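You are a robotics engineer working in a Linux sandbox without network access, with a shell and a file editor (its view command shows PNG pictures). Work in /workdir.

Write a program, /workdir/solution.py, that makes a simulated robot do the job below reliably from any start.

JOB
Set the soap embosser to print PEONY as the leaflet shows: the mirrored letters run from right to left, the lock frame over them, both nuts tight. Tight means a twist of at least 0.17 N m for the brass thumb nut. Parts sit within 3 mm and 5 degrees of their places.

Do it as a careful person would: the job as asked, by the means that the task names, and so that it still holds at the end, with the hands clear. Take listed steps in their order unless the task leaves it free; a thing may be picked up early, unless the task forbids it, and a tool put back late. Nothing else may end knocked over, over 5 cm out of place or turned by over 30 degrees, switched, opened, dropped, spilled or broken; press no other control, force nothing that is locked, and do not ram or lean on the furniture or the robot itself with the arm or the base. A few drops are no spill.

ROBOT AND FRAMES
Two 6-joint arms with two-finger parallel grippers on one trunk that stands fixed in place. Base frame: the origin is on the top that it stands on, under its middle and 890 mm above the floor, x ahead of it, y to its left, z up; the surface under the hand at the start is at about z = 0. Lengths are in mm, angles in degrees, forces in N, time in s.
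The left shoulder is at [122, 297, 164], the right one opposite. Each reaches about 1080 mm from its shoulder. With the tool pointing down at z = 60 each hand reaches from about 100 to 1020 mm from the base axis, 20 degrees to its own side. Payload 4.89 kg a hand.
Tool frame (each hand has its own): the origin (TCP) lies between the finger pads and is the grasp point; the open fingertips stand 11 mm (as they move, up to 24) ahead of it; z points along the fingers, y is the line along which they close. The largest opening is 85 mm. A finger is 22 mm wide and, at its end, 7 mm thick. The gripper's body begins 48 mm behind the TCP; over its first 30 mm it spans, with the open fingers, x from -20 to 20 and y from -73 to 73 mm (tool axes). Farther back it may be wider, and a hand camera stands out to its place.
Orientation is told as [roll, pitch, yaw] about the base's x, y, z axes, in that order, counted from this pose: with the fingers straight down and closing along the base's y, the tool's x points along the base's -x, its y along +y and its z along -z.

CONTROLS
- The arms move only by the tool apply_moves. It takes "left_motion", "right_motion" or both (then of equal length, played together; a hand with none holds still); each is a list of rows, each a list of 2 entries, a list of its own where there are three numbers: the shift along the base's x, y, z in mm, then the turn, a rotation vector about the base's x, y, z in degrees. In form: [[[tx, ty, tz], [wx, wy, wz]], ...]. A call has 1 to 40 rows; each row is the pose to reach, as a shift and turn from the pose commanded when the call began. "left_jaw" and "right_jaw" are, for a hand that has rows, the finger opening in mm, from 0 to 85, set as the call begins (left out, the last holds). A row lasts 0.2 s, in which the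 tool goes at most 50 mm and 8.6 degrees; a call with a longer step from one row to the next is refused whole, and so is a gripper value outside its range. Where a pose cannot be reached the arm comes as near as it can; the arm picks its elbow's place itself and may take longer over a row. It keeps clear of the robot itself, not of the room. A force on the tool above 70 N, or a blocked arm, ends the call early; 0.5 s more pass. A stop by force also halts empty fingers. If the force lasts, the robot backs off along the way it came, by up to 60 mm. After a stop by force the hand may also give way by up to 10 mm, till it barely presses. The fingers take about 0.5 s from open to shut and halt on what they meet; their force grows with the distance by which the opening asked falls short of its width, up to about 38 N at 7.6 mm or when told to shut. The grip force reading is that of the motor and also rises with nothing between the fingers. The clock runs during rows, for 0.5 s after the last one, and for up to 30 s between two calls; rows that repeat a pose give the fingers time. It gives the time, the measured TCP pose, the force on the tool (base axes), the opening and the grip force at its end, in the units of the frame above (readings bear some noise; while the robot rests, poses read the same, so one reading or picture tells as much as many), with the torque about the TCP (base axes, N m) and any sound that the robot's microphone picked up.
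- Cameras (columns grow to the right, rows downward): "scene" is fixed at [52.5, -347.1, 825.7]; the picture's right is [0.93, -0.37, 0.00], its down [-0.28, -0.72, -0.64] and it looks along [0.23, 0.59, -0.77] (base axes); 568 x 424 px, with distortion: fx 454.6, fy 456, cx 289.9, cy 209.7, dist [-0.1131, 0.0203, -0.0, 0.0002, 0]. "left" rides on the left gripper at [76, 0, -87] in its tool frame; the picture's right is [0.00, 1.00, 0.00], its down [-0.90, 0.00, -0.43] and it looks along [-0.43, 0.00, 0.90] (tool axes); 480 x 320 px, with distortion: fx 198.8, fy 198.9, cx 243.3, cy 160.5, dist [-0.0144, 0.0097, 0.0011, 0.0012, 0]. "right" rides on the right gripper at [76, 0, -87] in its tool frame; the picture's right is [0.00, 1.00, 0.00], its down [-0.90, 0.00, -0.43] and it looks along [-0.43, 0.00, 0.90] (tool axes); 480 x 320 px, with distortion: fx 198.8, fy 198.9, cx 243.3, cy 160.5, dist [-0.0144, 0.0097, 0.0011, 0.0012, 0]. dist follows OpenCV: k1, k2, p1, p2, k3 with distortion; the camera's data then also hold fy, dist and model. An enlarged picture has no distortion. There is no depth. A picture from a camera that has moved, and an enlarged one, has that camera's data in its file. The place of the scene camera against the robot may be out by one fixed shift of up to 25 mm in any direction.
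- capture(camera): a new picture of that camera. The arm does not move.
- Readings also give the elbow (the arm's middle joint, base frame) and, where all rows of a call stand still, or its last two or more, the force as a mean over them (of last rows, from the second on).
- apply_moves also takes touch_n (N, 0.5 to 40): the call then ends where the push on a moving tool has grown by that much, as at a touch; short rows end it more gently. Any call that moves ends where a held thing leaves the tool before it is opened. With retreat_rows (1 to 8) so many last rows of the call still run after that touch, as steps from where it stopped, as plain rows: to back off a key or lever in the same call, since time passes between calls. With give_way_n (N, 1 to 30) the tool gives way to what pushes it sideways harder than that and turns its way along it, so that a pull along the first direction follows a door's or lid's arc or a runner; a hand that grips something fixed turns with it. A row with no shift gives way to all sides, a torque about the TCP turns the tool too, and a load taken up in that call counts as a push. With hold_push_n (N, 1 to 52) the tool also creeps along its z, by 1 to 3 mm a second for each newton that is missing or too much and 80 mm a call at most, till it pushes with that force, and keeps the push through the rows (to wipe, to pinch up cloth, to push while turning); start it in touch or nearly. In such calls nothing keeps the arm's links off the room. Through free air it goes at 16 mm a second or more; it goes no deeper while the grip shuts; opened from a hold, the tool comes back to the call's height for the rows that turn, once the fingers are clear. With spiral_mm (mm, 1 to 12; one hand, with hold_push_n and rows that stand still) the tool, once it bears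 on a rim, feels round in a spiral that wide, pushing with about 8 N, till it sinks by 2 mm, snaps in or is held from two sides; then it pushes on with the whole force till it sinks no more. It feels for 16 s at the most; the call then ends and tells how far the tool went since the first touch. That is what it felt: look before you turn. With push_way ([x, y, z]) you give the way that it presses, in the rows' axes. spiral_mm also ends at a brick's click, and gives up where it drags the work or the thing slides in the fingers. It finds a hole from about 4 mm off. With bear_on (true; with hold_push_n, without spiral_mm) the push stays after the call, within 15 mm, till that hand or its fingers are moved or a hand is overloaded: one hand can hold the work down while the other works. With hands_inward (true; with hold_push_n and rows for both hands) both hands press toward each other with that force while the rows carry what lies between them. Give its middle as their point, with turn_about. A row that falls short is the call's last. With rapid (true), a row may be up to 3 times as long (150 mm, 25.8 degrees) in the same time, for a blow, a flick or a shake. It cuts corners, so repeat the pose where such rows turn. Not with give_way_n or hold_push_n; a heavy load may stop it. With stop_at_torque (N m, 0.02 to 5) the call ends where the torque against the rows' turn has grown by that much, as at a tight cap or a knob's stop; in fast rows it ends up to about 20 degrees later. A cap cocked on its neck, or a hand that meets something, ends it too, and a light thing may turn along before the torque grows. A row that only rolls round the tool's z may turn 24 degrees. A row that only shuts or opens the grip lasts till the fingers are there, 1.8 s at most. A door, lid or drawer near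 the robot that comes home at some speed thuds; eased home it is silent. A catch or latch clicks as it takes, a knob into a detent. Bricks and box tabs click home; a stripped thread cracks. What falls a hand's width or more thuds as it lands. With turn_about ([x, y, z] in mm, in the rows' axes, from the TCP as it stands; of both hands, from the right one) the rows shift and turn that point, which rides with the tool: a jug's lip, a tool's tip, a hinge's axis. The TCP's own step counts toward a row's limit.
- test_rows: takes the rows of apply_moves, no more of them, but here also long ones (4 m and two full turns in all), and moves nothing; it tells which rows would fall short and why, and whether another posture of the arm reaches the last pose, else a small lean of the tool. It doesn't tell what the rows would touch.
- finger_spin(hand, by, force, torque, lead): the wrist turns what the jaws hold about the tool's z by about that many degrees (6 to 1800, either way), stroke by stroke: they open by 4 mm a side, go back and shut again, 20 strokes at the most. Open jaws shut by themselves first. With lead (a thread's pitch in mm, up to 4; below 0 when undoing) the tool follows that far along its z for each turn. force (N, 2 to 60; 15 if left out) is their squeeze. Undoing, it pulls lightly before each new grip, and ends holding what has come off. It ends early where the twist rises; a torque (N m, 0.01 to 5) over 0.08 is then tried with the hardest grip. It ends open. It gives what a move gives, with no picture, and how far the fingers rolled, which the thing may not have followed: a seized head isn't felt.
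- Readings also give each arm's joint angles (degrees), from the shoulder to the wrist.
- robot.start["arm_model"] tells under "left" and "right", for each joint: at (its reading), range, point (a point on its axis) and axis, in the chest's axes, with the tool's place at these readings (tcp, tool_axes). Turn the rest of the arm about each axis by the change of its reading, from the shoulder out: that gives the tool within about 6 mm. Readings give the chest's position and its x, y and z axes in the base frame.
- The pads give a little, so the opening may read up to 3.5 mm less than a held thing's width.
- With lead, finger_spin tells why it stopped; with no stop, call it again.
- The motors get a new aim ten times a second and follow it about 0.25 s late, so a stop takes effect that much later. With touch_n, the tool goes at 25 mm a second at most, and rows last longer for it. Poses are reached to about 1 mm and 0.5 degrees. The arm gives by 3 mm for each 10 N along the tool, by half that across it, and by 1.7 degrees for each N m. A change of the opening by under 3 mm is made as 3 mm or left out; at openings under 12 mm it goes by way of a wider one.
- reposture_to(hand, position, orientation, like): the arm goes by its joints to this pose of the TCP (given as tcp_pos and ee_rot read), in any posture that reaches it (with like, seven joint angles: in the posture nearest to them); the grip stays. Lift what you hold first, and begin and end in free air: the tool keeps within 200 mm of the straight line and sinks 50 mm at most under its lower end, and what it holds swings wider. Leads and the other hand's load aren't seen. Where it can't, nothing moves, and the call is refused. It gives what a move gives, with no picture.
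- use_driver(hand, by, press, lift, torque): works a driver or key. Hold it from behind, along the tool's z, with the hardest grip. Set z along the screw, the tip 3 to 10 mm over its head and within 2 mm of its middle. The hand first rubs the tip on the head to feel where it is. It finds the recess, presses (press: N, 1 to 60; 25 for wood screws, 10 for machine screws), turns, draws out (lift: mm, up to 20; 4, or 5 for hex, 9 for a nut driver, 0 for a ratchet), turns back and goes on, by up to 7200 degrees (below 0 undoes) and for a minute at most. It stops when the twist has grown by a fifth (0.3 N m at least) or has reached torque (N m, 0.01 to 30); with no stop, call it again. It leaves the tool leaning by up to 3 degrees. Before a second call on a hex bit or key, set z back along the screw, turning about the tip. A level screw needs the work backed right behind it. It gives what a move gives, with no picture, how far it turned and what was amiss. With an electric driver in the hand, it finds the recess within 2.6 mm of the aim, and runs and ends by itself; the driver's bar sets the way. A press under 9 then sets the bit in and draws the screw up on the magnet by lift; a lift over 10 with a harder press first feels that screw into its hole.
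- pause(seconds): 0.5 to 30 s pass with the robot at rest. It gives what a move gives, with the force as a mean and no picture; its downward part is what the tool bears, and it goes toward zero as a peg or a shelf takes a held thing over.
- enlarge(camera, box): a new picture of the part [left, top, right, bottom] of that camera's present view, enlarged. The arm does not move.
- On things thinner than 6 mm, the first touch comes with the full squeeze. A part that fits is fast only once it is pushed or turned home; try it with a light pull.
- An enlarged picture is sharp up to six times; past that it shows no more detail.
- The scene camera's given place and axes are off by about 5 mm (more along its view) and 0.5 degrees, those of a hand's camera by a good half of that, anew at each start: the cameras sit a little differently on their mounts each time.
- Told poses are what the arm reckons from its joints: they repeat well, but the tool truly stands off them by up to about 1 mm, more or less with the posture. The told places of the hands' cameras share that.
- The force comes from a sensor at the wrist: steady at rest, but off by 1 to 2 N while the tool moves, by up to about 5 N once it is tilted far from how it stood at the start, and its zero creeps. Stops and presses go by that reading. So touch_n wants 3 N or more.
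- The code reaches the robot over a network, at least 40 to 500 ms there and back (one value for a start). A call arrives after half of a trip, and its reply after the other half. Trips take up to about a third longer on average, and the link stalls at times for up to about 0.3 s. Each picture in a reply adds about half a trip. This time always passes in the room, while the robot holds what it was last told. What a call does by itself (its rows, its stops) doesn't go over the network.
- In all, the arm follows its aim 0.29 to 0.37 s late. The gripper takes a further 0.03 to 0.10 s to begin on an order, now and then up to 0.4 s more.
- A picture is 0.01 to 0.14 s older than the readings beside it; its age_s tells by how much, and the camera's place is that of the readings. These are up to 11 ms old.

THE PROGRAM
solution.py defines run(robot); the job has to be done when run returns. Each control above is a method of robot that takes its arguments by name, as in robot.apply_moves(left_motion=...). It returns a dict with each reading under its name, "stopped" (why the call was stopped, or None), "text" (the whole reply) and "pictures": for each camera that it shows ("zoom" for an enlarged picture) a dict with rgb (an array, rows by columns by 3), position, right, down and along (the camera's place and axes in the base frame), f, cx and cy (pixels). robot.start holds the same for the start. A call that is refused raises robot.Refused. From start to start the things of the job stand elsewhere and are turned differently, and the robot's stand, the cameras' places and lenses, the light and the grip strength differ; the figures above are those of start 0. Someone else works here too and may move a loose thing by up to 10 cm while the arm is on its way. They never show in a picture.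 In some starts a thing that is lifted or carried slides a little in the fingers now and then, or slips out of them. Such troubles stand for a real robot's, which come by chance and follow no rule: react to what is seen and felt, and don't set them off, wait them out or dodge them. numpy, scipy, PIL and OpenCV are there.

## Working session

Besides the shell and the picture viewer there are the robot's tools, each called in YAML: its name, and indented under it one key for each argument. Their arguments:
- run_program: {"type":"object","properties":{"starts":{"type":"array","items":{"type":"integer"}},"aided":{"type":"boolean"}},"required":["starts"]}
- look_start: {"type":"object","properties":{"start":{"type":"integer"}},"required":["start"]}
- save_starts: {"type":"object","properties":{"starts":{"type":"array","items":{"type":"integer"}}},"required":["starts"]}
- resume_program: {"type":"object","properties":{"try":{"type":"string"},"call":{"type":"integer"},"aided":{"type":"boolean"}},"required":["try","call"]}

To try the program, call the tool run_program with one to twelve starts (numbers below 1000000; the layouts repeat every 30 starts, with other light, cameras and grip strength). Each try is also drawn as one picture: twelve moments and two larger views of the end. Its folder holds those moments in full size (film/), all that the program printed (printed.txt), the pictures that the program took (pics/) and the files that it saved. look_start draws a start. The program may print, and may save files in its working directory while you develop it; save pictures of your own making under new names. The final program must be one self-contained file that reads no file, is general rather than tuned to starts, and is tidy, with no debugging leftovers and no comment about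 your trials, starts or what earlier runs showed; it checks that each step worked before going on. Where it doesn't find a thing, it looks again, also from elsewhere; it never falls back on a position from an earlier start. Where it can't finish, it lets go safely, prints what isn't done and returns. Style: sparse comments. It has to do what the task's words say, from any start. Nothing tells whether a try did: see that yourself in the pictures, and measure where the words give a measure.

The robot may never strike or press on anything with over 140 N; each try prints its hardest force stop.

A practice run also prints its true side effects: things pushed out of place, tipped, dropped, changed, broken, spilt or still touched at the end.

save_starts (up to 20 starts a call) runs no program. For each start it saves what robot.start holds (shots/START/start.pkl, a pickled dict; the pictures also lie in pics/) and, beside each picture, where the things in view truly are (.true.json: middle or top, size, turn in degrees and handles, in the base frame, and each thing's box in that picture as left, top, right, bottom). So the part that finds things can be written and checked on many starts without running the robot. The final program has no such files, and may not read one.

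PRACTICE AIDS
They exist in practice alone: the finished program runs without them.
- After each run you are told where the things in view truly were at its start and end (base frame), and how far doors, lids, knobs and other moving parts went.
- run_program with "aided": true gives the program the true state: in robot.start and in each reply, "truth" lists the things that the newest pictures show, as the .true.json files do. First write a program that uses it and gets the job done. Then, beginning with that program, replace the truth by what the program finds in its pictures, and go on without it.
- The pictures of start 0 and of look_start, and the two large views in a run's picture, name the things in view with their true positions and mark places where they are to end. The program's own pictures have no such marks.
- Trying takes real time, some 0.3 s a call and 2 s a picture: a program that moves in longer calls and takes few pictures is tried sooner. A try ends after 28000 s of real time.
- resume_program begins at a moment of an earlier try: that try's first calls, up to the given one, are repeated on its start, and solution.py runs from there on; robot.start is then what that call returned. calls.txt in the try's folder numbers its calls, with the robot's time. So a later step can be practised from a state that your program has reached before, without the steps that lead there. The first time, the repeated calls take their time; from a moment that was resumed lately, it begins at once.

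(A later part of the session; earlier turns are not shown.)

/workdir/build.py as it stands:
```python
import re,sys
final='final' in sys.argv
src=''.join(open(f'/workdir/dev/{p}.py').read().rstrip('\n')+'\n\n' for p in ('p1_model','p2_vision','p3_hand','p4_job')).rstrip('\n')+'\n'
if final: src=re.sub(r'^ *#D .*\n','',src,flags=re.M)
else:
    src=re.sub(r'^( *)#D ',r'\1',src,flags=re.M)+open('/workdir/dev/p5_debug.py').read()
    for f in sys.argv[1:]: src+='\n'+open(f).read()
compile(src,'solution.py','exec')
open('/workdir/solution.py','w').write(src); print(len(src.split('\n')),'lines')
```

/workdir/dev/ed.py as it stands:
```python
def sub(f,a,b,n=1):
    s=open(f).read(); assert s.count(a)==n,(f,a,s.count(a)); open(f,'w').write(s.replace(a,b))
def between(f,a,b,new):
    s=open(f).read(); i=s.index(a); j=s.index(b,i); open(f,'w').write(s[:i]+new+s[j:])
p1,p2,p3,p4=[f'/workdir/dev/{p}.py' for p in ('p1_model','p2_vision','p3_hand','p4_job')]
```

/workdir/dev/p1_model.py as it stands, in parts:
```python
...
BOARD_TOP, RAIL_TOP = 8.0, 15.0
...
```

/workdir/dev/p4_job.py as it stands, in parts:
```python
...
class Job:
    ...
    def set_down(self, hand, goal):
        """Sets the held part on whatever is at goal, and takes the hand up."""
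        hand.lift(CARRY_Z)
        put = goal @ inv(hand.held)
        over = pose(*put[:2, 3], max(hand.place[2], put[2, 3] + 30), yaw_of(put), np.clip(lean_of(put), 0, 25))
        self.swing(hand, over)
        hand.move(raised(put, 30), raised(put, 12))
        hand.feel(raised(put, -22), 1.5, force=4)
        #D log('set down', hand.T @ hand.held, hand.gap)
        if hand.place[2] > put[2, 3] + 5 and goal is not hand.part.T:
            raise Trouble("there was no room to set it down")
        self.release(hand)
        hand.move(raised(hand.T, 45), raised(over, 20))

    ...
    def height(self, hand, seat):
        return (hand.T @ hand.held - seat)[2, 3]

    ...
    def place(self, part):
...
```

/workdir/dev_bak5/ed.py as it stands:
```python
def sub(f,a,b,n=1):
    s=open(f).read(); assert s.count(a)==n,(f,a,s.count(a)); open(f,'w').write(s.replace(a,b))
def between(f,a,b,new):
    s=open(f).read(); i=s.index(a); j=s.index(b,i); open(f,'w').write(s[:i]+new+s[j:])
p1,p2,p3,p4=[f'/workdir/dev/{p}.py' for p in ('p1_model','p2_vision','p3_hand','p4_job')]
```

run_program:
  starts: [17,20,10]
  aided: true

```text
start 17: the program ran to its end; ended at 1050 s after 580 calls; force stops 0; side effects: none; picture: runs/043_start17/film.png
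truly, at the start (base frame, mm): embosser base middle [269.0, 2.0, 18.0], turned -110.0 degrees; letter p block middle [335.0, 218.0, 21.0], turned -96.0 degrees; letter e block middle [263.0, 320.0, 21.0], turned -98.0 degrees; letter o block middle [256.0, 224.0, 21.0], turned -96.0 degrees; letter n block middle [346.0, 362.0, 21.0], turned -91.0 degrees; letter y block middle [341.0, 254.0, 21.0], turned 35.0 degrees; lock frame middle [354.0, -241.0, 19.0], turned -83.0 degrees; brass thumb nut middle [259.0, -213.0, 16.0], turned -83.0 degrees; brass thumb nut middle [306.0, -306.0, 16.0], turned -126.0 degrees; soap embosser leaflet middle [554.0, 170.0, 133.0], turned -86.0 degrees; soap loaf middle [579.0, -161.0, 49.0], turned 14.0 degrees; soap loaf middle [608.0, -254.0, 49.0], turned 14.0 degrees; letter t block middle [343.0, 314.0, 21.0], turned -98.0 degrees; letter board middle [301.0, 293.0, 4.0], turned -94.0 degrees; letter l block middle [259.0, 272.0, 21.0], turned -92.0 degrees; lock frame board middle [314.0, -246.0, 8.0], turned -83.0 degrees
truly, at the end (base frame, mm): embosser base middle [268.0, 2.0, 18.0], turned -111.0 degrees; letter p block middle [256.0, -29.0, 27.0], turned -110.0 degrees; letter e block middle [263.0, -13.0, 27.0], turned -110.0 degrees; letter o block middle [269.0, 3.0, 27.0], turned -111.0 degrees; letter n block middle [275.0, 18.0, 27.0], turned -111.0 degrees; letter y block middle [280.0, 34.0, 27.0], turned -111.0 degrees; lock frame middle [269.0, 3.0, 25.0], turned -111.0 degrees; brass thumb nut middle [241.0, -71.0, 42.0], turned 141.0 degrees; brass thumb nut middle [296.0, 75.0, 42.0], turned 124.0 degrees
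While setting the letter P: dropped on purpose
While setting the letter E: dropped on purpose
While setting the letter O: dropped on purpose
While setting the letter N: dropped on purpose
While setting the letter Y: dropped on purpose
While laying the lock frame: dropped on purpose
While starting the nut at the P end: dropped on purpose
While starting the nut at the Y end: dropped on purpose
The embosser is set to PEONY and both nuts are tight.

start 20: the program ran to its end; ended at 877 s after 503 calls; force stops 0; side effects: none; picture: runs/043_start20/film.png
truly, at the start (base frame, mm): embosser base middle [300.0, 18.0, 18.0], turned 161.0 degrees; letter p block middle [336.0, 217.0, 21.0], turned -101.0 degrees; letter e block middle [298.0, 251.0, 21.0], turned 175.0 degrees; letter o block middle [257.0, 230.0, 21.0], turned -101.0 degrees; letter n block middle [362.0, 265.0, 21.0], turned -93.0 degrees; letter y block middle [277.0, 322.0, 21.0], turned -45.0 degrees; lock frame middle [346.0, -256.0, 19.0], turned -90.0 degrees; brass thumb nut middle [256.0, -216.0, 16.0], turned -90.0 degrees; brass thumb nut middle [256.0, -296.0, 16.0], turned -90.0 degrees; soap embosser leaflet middle [562.0, 183.0, 133.0], turned -93.0 degrees; soap loaf middle [608.0, -254.0, 49.0], turned 14.0 degrees; soap loaf middle [579.0, -161.0, 49.0], turned 14.0 degrees; letter t block middle [352.0, 312.0, 21.0], turned -103.0 degrees; letter board middle [308.0, 295.0, 4.0], turned -99.0 degrees; scrap tub middle [650.0, -490.0, 40.0], turned -87.0 degrees; letter l block middle [265.0, 277.0, 21.0], turned -97.0 degrees
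truly, at the end (base frame, mm): embosser base middle [300.0, 17.0, 18.0], turned 161.0 degrees; letter p block middle [332.0, 6.0, 27.0], turned -19.0 degrees; letter e block middle [316.0, 12.0, 27.0], turned -19.0 degrees; letter o block middle [300.0, 17.0, 27.0], turned -19.0 degrees; letter n block middle [283.0, 23.0, 27.0], turned 161.0 degrees; letter y block middle [268.0, 28.0, 27.0], turned -18.0 degrees; lock frame middle [300.0, 18.0, 25.0], turned 161.0 degrees; brass thumb nut middle [226.0, 43.0, 42.0], turned -35.0 degrees; brass thumb nut middle [374.0, -8.0, 42.0], turned -176.0 degrees
truly, parts that move: soap box flap turns from 0 (shut) to 135 (open) degrees: 135 at the start, 135 to 135 on the way, 135 at the end
While setting the letter P: dropped on purpose
While setting the letter P: it is not where it was
While setting the letter E: dropped on purpose
While setting the letter O: dropped on purpose
While setting the letter N: dropped on purpose
While setting the letter Y: dropped on purpose
While laying the lock frame: dropped on purpose
While starting the nut at the P end: dropped on purpose
While starting the nut at the Y end: dropped on purpose
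The embosser is set to PEONY and both nuts are tight.

start 10: the program ran to its end; ended at 1522 s after 872 calls; force stops 0; side effects: none; picture: runs/043_start10/film.png
truly, at the start (base frame, mm): embosser base middle [263.0, 21.0, 18.0], turned -127.0 degrees; letter p block middle [308.0, 228.0, 21.0], turned 25.0 degrees; letter e block middle [297.0, 267.0, 21.0], turned -97.0 degrees; letter o block middle [250.0, 219.0, 21.0], turned -93.0 degrees; letter n block middle [300.0, 341.0, 21.0], turned -4.0 degrees; letter y block middle [346.0, 273.0, 21.0], turned -56.0 degrees; lock frame middle [346.0, -267.0, 19.0], turned -90.0 degrees; brass thumb nut middle [256.0, -226.0, 16.0], turned -90.0 degrees; brass thumb nut middle [256.0, -287.0, 16.0], turned 119.0 degrees; soap loaf middle [608.0, -254.0, 49.0], turned 14.0 degrees; soap loaf middle [579.0, -161.0, 49.0], turned 14.0 degrees; soap embosser leaflet middle [567.0, 168.0, 133.0], turned -84.0 degrees; scrap tub middle [650.0, -490.0, 40.0], turned -87.0 degrees; soap crumb middle [631.0, -465.0, 6.0], turned 70.0 degrees; soap crumb middle [620.0, -495.0, 6.0], turned 150.0 degrees; soap box flap middle [554.0, -648.0, 117.0], turned to 135.0 degrees (shut 0.0, open 135.0)
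truly, at the end (base frame, mm): embosser base middle [262.0, 22.0, 18.0], turned -127.0 degrees; letter p block middle [242.0, -5.0, 27.0], turned -127.0 degrees; letter e block middle [252.0, 9.0, 27.0], turned -127.0 degrees; letter o block middle [262.0, 22.0, 27.0], turned 53.0 degrees; letter n block middle [272.0, 36.0, 27.0], turned -127.0 degrees; letter y block middle [283.0, 50.0, 27.0], turned -127.0 degrees; lock frame middle [314.0, -13.0, 4.0], turned -127.0 degrees; brass thumb nut middle [215.0, -40.0, 42.0], turned 167.0 degrees; brass thumb nut middle [309.0, 84.0, 42.0], turned -78.0 degrees
truly, parts that move: soap box flap turns from 0 (shut) to 135 (open) degrees: 135 at the start, 135 to 135 on the way, 135 at the end
While setting the letter P: dropped on purpose
While setting the letter E: dropped on purpose
While setting the letter O: dropped on purpose
While setting the letter N: dropped on purpose
While setting the letter Y: dropped on purpose
While laying the lock frame: dropped on purpose
While laying the lock frame: there was no room to set it down
While laying the lock frame: the fingers cannot get at it
While laying the lock frame: the fingers did not close on it
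While laying the lock frame: the fingers did not close on it
While laying the lock frame: the fingers did not close on it
While laying the lock frame: there was no room to set it down
While laying the lock frame: there was no room to set it down
While laying the lock frame: there was no room to set it down
While starting the nut at the P end: dropped on purpose
While starting the nut at the Y end: dropped on purpose
The embosser is set to PEONY and both nuts are tight.
```

```bash
cd /workdir; cut -c1-210 runs/043_start10/log.txt | grep -v "identify\|read \|truth in hand\|neighbours" | sed -n '/DROP lock/,/GIVEN/p' | head -100
```

```text
[336 680s p117] DROP lock frame 12 14 <4.41 4.99 50.08 | 1.00 -0.10 0.10>
[339 682s p118]    TRUTH lock frame [275.0, 7.0, 36.0] 42 [20.0, 53.0]
[339 682s p118] TROUBLE dropped on purpose
[350 685s p128] spots 0.33 <282.00 -118.10 8.00 | 90.00 0.00 0.00> 0.33 <284.00 -118.10 8.00 | 90.00 0.00 0.00> 0.33 <286.00 -118.10 8.00 | 90.00 0.00 0.00> 0.33 <282.00 -118.10 8.00 | -90.00 0.00 0.00> 0.33 <2
[350 685s p128] grip right 5.50 <274.56 7.27 61.51 | 49.53 0.04 32.55> <266.80 -118.10 33.25 | 90.00 0.00 0.00> 9 0
[352 696s p129] hover <271.98 8.83 33.61 | 49.21 0.47 41.96> 0.68
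[355 703s p129] at grasp <-0.07 0.01 -0.21 | -0.18 -0.26 -0.06>
[356 705s p129] held 9.60 <-0.12 -15.20 -24.89 | 0.00 0.00 0.00>
[360 712s p129] set down <282.11 -118.47 14.15 | 90.00 -0.10 0.20> 9.60
[360 712s p129] TROUBLE there was no room to set it down
[365 722s p130] set down <271.43 8.45 33.63 | 48.90 1.20 41.90> 9.60
[373 729s p135] spots 0.33 <326.00 -248.70 8.00 | 90.00 0.00 0.00> 0.33 <354.00 -248.70 8.00 | 90.00 0.00 0.00> 0.33 <352.00 -248.70 8.00 | 90.00 0.00 0.00> 0.33 <326.00 -248.70 8.00 | -90.00 0.00 0.00> 0.33 <3
[373 729s p135] grip right 4.23 <272.92 8.05 62.40 | 48.39 -0.22 38.70> <310.80 -248.70 33.25 | 90.00 0.00 0.00> 9 0
[375 736s p136] hover <269.42 10.34 33.86 | 48.24 0.46 41.95> 0.59
[377 742s p136] BLOCKED 7.90
[380 751s p136] grip left 8.09 <273.74 6.80 62.80 | -131.76 -0.46 -41.95> <310.80 -248.70 33.25 | -90.00 0.00 0.00> 9 0
[382 757s p137] hover <269.80 11.73 33.87 | -131.97 0.46 -41.58> 0.57
[384 762s p137] BLOCKED 9.05
[385 763s p137] refused left 9.44 <283.26 20.30 61.72 | 77.02 28.34 48.94> <338.80 -233.11 31.58 | 90.00 40.00 -0.00>
[385 763s p137] refused left 9.44 <262.41 -2.88 61.47 | -161.20 29.14 -49.45> <341.20 -233.11 31.58 | 90.00 40.00 -0.00>
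[385 763s p137] grip left 9.85 <262.41 -2.88 61.47 | -161.20 29.14 -49.45> <310.80 -264.29 31.58 | -90.00 40.00 0.00> 9 0
[388 768s p138] hover <269.40 13.05 32.17 | -132.45 1.12 -41.22> 0.53
[390 774s p138] BLOCKED 14.89
[391 775s p138] refused left 9.50 <282.59 21.38 60.22 | 76.20 27.93 48.22> <338.80 -233.11 31.58 | 90.00 40.00 -0.00>
[391 775s p138] refused left 10.13 <282.59 21.38 60.22 | 76.20 27.93 48.22> <341.20 -264.29 31.58 | -90.00 40.00 0.00>
[394 789s p138] grip right 10.21 <282.59 21.38 60.22 | 76.20 27.93 48.22> <310.80 -233.11 31.58 | 90.00 40.00 -0.00> 9 0
[396 794s p139] hover <269.17 14.02 32.78 | 48.60 0.86 41.44> 0.64
[398 800s p139] BLOCKED 12.42
[399 801s p139] grip right 9.59 <280.34 18.41 61.79 | 65.84 19.29 44.52> <310.80 -238.45 33.48 | 90.00 25.00 -0.00> 9 0
[402 805s p140] hover <266.61 18.36 34.96 | 49.35 -0.04 41.74> 0.73
[404 807s p141] hover <266.57 18.05 32.99 | 48.93 0.77 41.75> 0.65
[406 812s p141] BLOCKED 12.72
[407 813s p141] grip right 10.73 <278.62 7.86 50.67 | 48.93 0.77 41.75> <326.00 -248.70 31.70 | 90.00 0.00 0.00> 40 0
[410 818s p142] hover <265.75 17.95 33.91 | 49.80 -0.03 41.55> 0.58
[413 825s p142] BLOCKED 3.65
[414 826s p142] grip right 12.11 <269.84 14.47 62.89 | 49.80 -0.03 41.55> <310.80 -248.70 33.25 | 90.00 0.00 0.00> 9 0
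[417 830s p143] hover <265.45 18.03 34.00 | 49.85 0.18 41.80> 0.64
[419 835s p143] BLOCKED 7.95
[420 836s p143] grip right 13.67 <300.13 34.63 51.55 | 49.85 0.18 41.80> <326.00 -213.70 31.70 | 90.00 0.00 0.00> 40 35
[423 840s p144] hover <264.46 19.08 33.30 | 51.13 -0.22 41.13> 0.51
[426 847s p144] BLOCKED 3.71
[427 848s p144] TROUBLE the fingers cannot get at it
[441 852s p156] spots 0.33 <284.00 -113.90 8.00 | 90.00 0.00 0.00> 0.33 <286.00 -113.90 8.00 | 90.00 0.00 0.00> 0.33 <288.00 -113.90 8.00 | 90.00 0.00 0.00> 0.33 <284.00 -113.90 8.00 | -90.00 0.00 0.00> 0.33 <2
[441 852s p156] grip right 5.99 <264.15 19.69 63.00 | 51.15 -0.12 30.39> <268.80 -113.90 33.25 | 90.00 0.00 0.00> 9 0
[443 866s p157] hover <264.10 19.29 33.84 | 51.22 -0.09 41.53> 0.66
[445 872s p157] BLOCKED 5.68
[448 881s p157] grip left 8.16 <268.25 15.89 62.82 | -128.78 0.09 -41.53> <268.80 -113.90 33.25 | -90.00 0.00 0.00> 9 0
[450 887s p158] hover <264.35 20.53 34.48 | -128.46 0.21 -41.11> 0.45
[452 893s p158] BLOCKED 8.40
[453 894s p158] grip left 8.80 <257.76 5.72 62.18 | -157.40 29.15 -48.84> <268.80 -129.49 31.58 | -90.00 40.00 0.00> 9 0
[456 898s p159] hover <264.60 21.93 32.82 | -126.23 1.42 -41.50> 0.53
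[458 904s p159] BLOCKED 13.34
[459 904s p159] refused left 8.84 <276.82 31.44 60.93 | 82.48 27.54 48.33> <299.20 -129.49 31.58 | -90.00 40.00 0.00>
[459 904s p159] refused left 9.46 <276.82 31.44 60.93 | 82.48 27.54 48.33> <272.80 -98.31 31.58 | 90.00 40.00 -0.00>
[462 918s p159] grip right 10.11 <276.82 31.44 60.93 | 82.48 27.54 48.33> <268.80 -98.31 31.58 | 90.00 40.00 -0.00> 9 0
[464 924s p160] hover <263.80 21.54 33.80 | 53.17 0.58 42.01> 0.60
[466 929s p160] BLOCKED 13.26
[467 930s p160] grip right 10.68 <276.60 12.17 51.41 | 53.17 0.58 42.01> <284.00 -113.90 31.70 | 90.00 0.00 0.00> 40 0
[470 935s p161] hover <263.01 20.67 33.97 | 53.53 -0.13 41.64> 0.58
[473 942s p161] BLOCKED 3.52
[474 943s p161] grip right 12.62 <284.56 23.34 51.72 | 53.53 -0.13 41.64> <284.00 -98.90 31.70 | 90.00 0.00 0.00> 40 15
[477 947s p162] hover <263.03 20.71 33.87 | 53.53 -0.19 41.54> 0.54
[481 954s p162] at grasp <0.39 1.73 2.93 | -0.02 -0.02 -0.04>
[482 956s p162] STOPPED apply_moves stopped in row 3 (right hand): the held thing left the tool; the commanded pose is now the measured one <286.20 22.10 55.90 | 53.50 0.10 41.70> 11.60
[483 958s p162] TROUBLE the fingers did not close on it
[493 964s p169] spots 0.33 <264.00 -119.70 8.00 | 90.00 0.00 0.00> 0.33 <266.00 -119.70 8.00 | 90.00 0.00 0.00> 0.33 <268.00 -119.70 8.00 | 90.00 0.00 0.00> 0.33 <264.00 -119.70 8.00 | -90.00 0.00 0.00> 0.33 <2
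[493 964s p169] grip right 12.62 <267.35 -1.07 50.77 | 51.72 0.05 40.59> <264.00 -134.70 31.70 | 90.00 0.00 0.00> 40 -15
[495 972s p170] hover <264.03 20.09 34.03 | 51.74 -0.10 41.64> 0.52
[498 979s p170] BLOCKED 3.78
[499 980s p170] grip right 13.63 <298.05 37.79 51.80 | 51.74 -0.10 41.64> <264.00 -84.70 31.70 | 90.00 0.00 0.00> 40 35
[502 984s p171] hover <263.94 20.17 33.45 | 51.73 -0.27 41.13> 0.60
[505 991s p171] BLOCKED 4.13
[506 992s p171] grip right 13.65 <254.45 -17.02 51.14 | 51.73 -0.27 41.13> <264.00 -154.70 31.70 | 90.00 0.00 0.00> 40 -35
[509 996s p172] hover <263.86 20.35 34.15 | 51.93 0.09 41.65> 0.56
[512 1002s p172] BLOCKED 3.69
[513 1003s p172] grip right 14.91 <274.60 25.02 63.27 | 69.15 18.50 44.49> <248.80 -109.45 33.48 | 90.00 25.00 -0.00> 9 0
[516 1008s p173] hover <264.30 20.47 33.58 | 51.70 0.38 41.71> 0.67
[518 1013s p173] BLOCKED 11.36
[521 1023s p173] grip left 15.24 <276.74 10.79 51.27 | -128.30 -0.38 -41.71> <264.00 -119.70 31.70 | -90.00 0.00 0.00> 40 0
[523 1030s p174] hover <263.76 21.77 33.87 | -126.70 -0.18 -40.47> 0.54
[527 1037s p174] at grasp <0.31 -1.46 2.96 | 0.13 0.00 -0.13>
[529 1041s p174] TROUBLE the fingers did not close on it
[553 1074s p193] spots 0.33 <346.00 -248.10 8.00 | 90.00 0.00 0.00> 0.33 <320.00 -248.10 8.00 | 90.00 0.00 0.00> 0.33 <322.00 -248.10 8.00 | 90.00 0.00 0.00> 0.33 <346.00 -248.10 8.00 | -90.00 0.00 0.00> 0.33 <
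[554 1083s p193] grip left 17.16 <269.27 -0.97 51.44 | -126.75 -0.28 -39.86> <320.00 -263.10 31.70 | -90.00 0.00 0.00> 40 15
[556 1089s p194] hover <266.78 20.42 33.74 | -127.02 -0.29 -40.50> 0.54
[560 1097s p194] at grasp <0.04 -2.54 3.57 | -0.05 -0.24 0.51>
[562 1101s p194] TROUBLE the fingers did not close on it
[586 1135s p213] spots 0.33 <354.00 -251.30 8.00 | 90.00 0.00 0.00> 0.33 <326.00 -251.30 8.00 | 90.00 0.00 0.00> 0.33 <328.00 -251.30 8.00 | 90.00 0.00 0.00> 0.33 <354.00 -251.30 8.00 | -90.00 0.00 0.00> 0.33 <
[586 1135s p213] grip right 5.35 <301.30 -4.62 42.94 | 53.93 0.38 33.48> <310.80 -251.30 33.25 | 90.00 0.00 0.00> 9 0
[588 1142s p214] hover <299.53 -3.47 11.88 | 53.68 -0.36 35.29> 0.53
[591 1149s p214] at grasp <-0.13 0.84 -0.31 | 0.00 0.20 0.11>
[592 1151s p214] held 9.60 <0.17 -15.20 -24.78 | 0.00 0.00 0.00>
[596 1158s p214] set down <326.32 -251.52 14.15 | 90.20 0.10 -0.50> 9.60
[596 1158s p214] TROUBLE there was no room to set it down
[601 1168s p215] set down <300.39 -3.74 11.19 | 53.60 -0.30 35.20> 9.60
[610 1176s p220] spots 0.26 <318.00 -248.00 8.00 | 90.00 0.00 0.00> 0.26 <320.00 -248.00 8.00 | 90.00 0.00 0.00> 0.26 <322.00 -248.00 8.00 | 90.00 0.00 0.00> 0.26 <318.00 -244.00 8.00 | -90.00 0.00 0.00> 0.26 <
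[610 1176s p220] grip right 3.95 <301.60 -6.06 44.09 | 54.29 0.97 33.24> <302.80 -248.00 33.25 | 90.00 0.00 0.00> 9 0
[612 1184s p221] hover <300.06 -3.67 11.78 | 53.69 -0.41 34.52> 0.49
[614 1186s p222] hover <300.00 -3.79 11.46 | 53.67 -0.46 34.55> 0.50
[617 1193s p222] at grasp <0.49 -0.47 -0.26 | -0.17 -0.04 -0.25>
```

View /workdir/runs/043_start10/film.png

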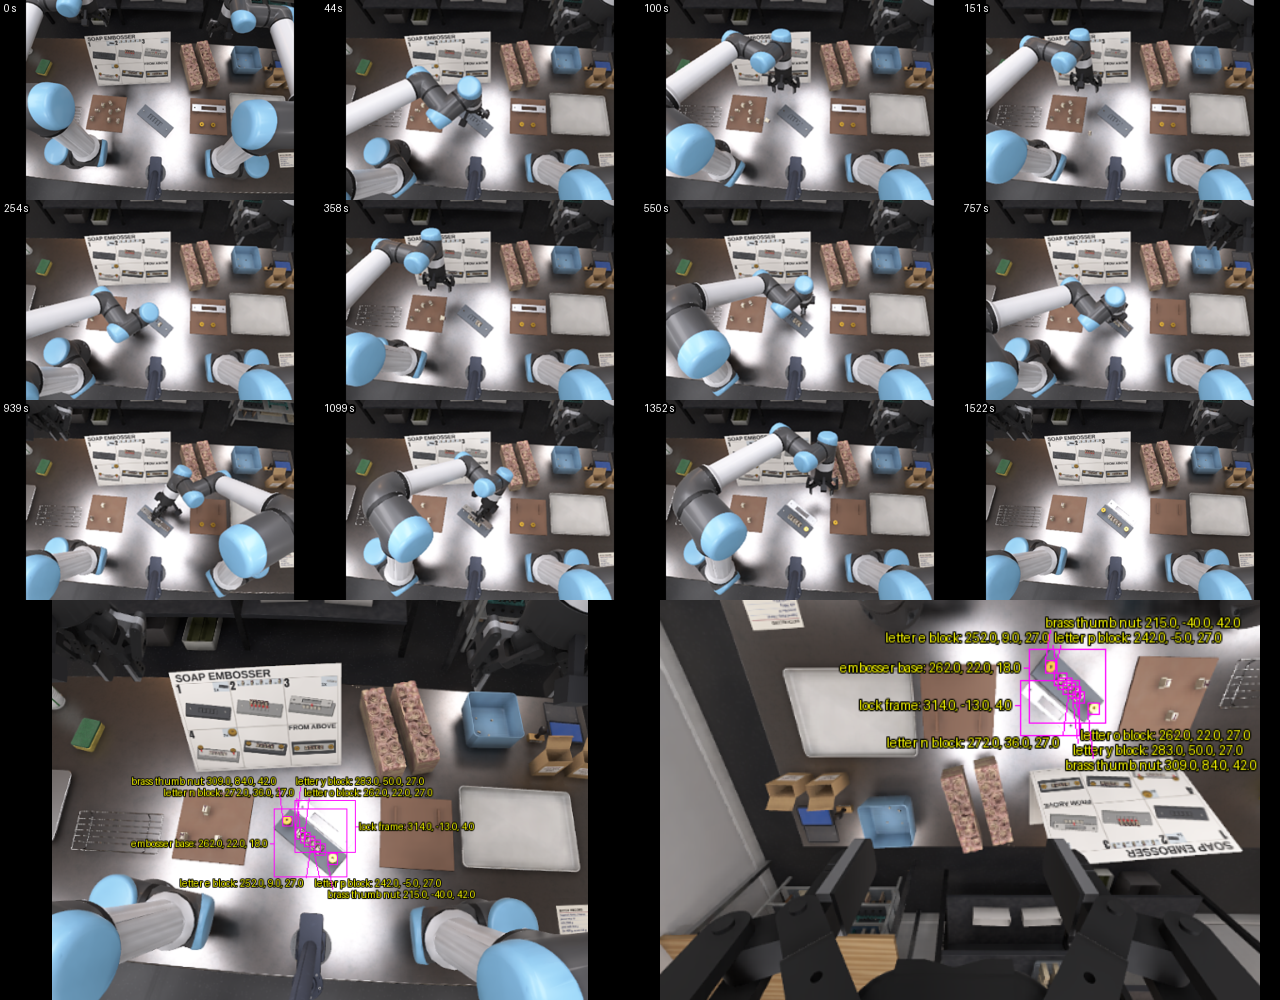

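```bash
cd /workdir; cat > /tmp/e.py <<'E'
exec(open('/workdir/dev/ed.py').read())
sub(p4,'''        if hand.place[2] > put[2, 3] + 5 and goal is not hand.part.T:
''','''        if self.height(hand, goal) > max(hand.part.rests) - BOARD_TOP + 5 and goal is not hand.part.T:
''')
E
grep -n "set down" runs/043_start*/log.txt | cut -c1-140 | head -40; sed -n '/def set_down/,/def shift/p' dev/p4_job.py
```

```text
runs/043_start10/log.txt:35:[61 141s p25] set down <189.35 157.54 13.34 | -89.52 85.00 0.57> 19.20
runs/043_start10/log.txt:76:[120 261s p45] set down <220.07 170.98 12.60 | -85.64 85.09 4.08> 19.20
runs/043_start10/log.txt:120:[181 385s p65] set down <218.19 165.70 14.93 | -90.20 85.10 0.00> 18.80
runs/043_start10/log.txt:179:[250 521s p89] set down <340.06 -16.13 11.97 | -88.93 85.00 1.15> 18.80
runs/043_start10/log.txt:261:[360 712s p129] set down <282.11 -118.47 14.15 | 90.00 -0.10 0.20> 9.60
runs/043_start10/log.txt:264:[365 722s p130] set down <271.43 8.45 33.63 | 48.90 1.20 41.90> 9.60
runs/043_start10/log.txt:383:[596 1158s p214] set down <326.32 -251.52 14.15 | 90.20 0.10 -0.50> 9.60
runs/043_start10/log.txt:386:[601 1168s p215] set down <300.39 -3.74 11.19 | 53.60 -0.30 35.20> 9.60
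runs/043_start10/log.txt:395:[622 1202s p222] set down <317.83 -247.64 13.39 | 90.00 -0.10 -0.30> 9.60
runs/043_start10/log.txt:398:[627 1212s p223] set down <300.27 -3.91 11.00 | 53.80 -0.30 34.10> 9.60
runs/043_start10/log.txt:407:[648 1246s p230] set down <320.30 -246.98 14.00 | 90.10 0.10 -0.00> 9.60
runs/043_start10/log.txt:411:[653 1255s p231] set down <299.80 -3.25 12.14 | 53.60 -0.30 35.00> 9.60
runs/043_start10/log.txt:468:[736 1373s p258] set down <264.30 -232.84 8.10 | -90.10 0.10 0.00> 24.00
runs/043_start10/log.txt:479:[759 1420s p265] set down <329.63 -262.00 20.35 | 91.88 85.10 1.75> 24.80
runs/043_start10/log.txt:490:[780 1460s p272] set down <265.64 -331.02 17.05 | 90.69 85.10 0.58> 24.40
runs/043_start17/log.txt:165:[238 466s p84] set down <226.12 235.56 20.58 | -88.45 85.00 1.72> 18.70
runs/043_start17/log.txt:256:[395 737s p129] set down <359.70 -240.10 20.22 | -90.00 85.00 0.00> 24.50
runs/043_start17/log.txt:270:[417 788s p137] set down <275.59 -291.77 16.60 | 91.17 85.00 1.15> 24.50
runs/043_start17/log.txt:293:[454 857s p151] set down <198.42 144.40 11.63 | -89.19 85.20 0.59> 24.50
runs/043_start17/log.txt:309:[475 897s p159] set down <296.17 233.56 8.42 | -89.70 0.00 0.10> 24.50
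runs/043_start17/log.txt:322:[495 935s p166] set down <206.56 165.32 0.22 | -90.20 0.00 0.30> 24.70
runs/043_start17/log.txt:338:[516 989s p174] set down <192.05 15.67 8.51 | 89.90 84.90 0.00> 24.50
runs/043_start20/log.txt:40:[73 155s p31] set down <361.97 215.16 5.39 | -89.90 0.30 0.10> 26.70
runs/043_start20/log.txt:51:[91 196s p37] set down <331.02 348.24 21.16 | 88.42 85.10 -1.75> 19.20
runs/043_start20/log.txt:135:[195 391s p73] set down <247.87 -75.07 10.40 | -87.11 84.69 2.73> 26.00
runs/043_start20/log.txt:152:[214 437s p80] set down <305.79 -76.74 13.24 | -90.58 84.90 -0.56> 19.20
runs/043_start20/log.txt:237:[316 622s p117] set down <333.66 259.00 20.97 | -91.85 84.60 -1.61> 19.20
runs/043_start20/log.txt:272:[380 727s p137] set down <224.79 -116.63 8.61 | 89.90 0.00 -0.20> 9.60
    def set_down(self, hand, goal):
        """Sets the held part on whatever is at goal, and takes the hand up."""
        hand.lift(CARRY_Z)
        put = goal @ inv(hand.held)
        over = pose(*put[:2, 3], max(hand.place[2], put[2, 3] + 30), yaw_of(put), np.clip(lean_of(put), 0, 25))
        self.swing(hand, over)
        hand.move(raised(put, 30), raised(put, 12))
        hand.feel(raised(put, -22), 1.5, force=4)
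        #D log('set down', hand.T @ hand.held, hand.gap)
        if hand.place[2] > put[2, 3] + 5 and goal is not hand.part.T:
            raise Trouble("there was no room to set it down")
        self.release(hand)
        hand.move(raised(hand.T, 45), raised(over, 20))

    def shift(self, part):
```

```bash
cd /workdir; python /tmp/e.py && python build.py final && python - <<'E'
import ast,re
s=open('/workdir/solution.py').read()
print('long',[i+1 for i,l in enumerate(s.split('\n')) if len(l)>120])
t=ast.parse(s)
names=set()
for n in ast.walk(t):
    if isinstance(n,(ast.FunctionDef,ast.ClassDef)): names.add(n.name)
    if isinstance(n,ast.Name) and isinstance(n.ctx,ast.Store): names.add(n.id)
    if isinstance(n,ast.Attribute) and isinstance(n.ctx,ast.Store): names.add(n.attr)
    if isinstance(n,ast.alias): names.add(n.asname or n.name)
print('once',[n for n in sorted(names) if len(re.findall(r'\b'+re.escape(n)+r'\b',s))<2])
print('debug',re.findall(r'.*(?:#D|log\(\'|pickle|open\(|truth|show\().*',s))
print([l.strip() for l in s.split('\n') if '#' in l])
E
python -m pyflakes solution.py 2>&1 | head; cp -r dev dev_bak8; cp solution.py final_v2.py
```

```text
1452 lines
long []
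once ['run']
debug []
["# Strokes of the mirrored letters, in halves of a letter's width and height.", '# ---------------------------------------------------------------- geometry', '# ---------------------------------------------------------------- edge models', '# An edge sample is a row: point, tangent, outward direction, and the sign of the outward', '# change of brightness (0 where it may be either).', '# ---------------------------------------------------------------- vision', '# ---------------------------------------------------------------- motion', '# ---------------------------------------------------------------- parts', 'wary = 0.012  # in doubt it is taken to lie low, as the fingers feel the ground but not a miss', '# ---------------------------------------------------------------- the job', 'self.dead_ends = []  # fallen parts that were seen but could not be taken', 'self.blocked = []  # grips at which the hand met something beside the part', 'self.neighbours = []  # where other blocks stand close to the block that was found last', '# Looking', '# Taking and setting down', '# Fitting', '# The whole']
python3.13: No module named pyflakes
```

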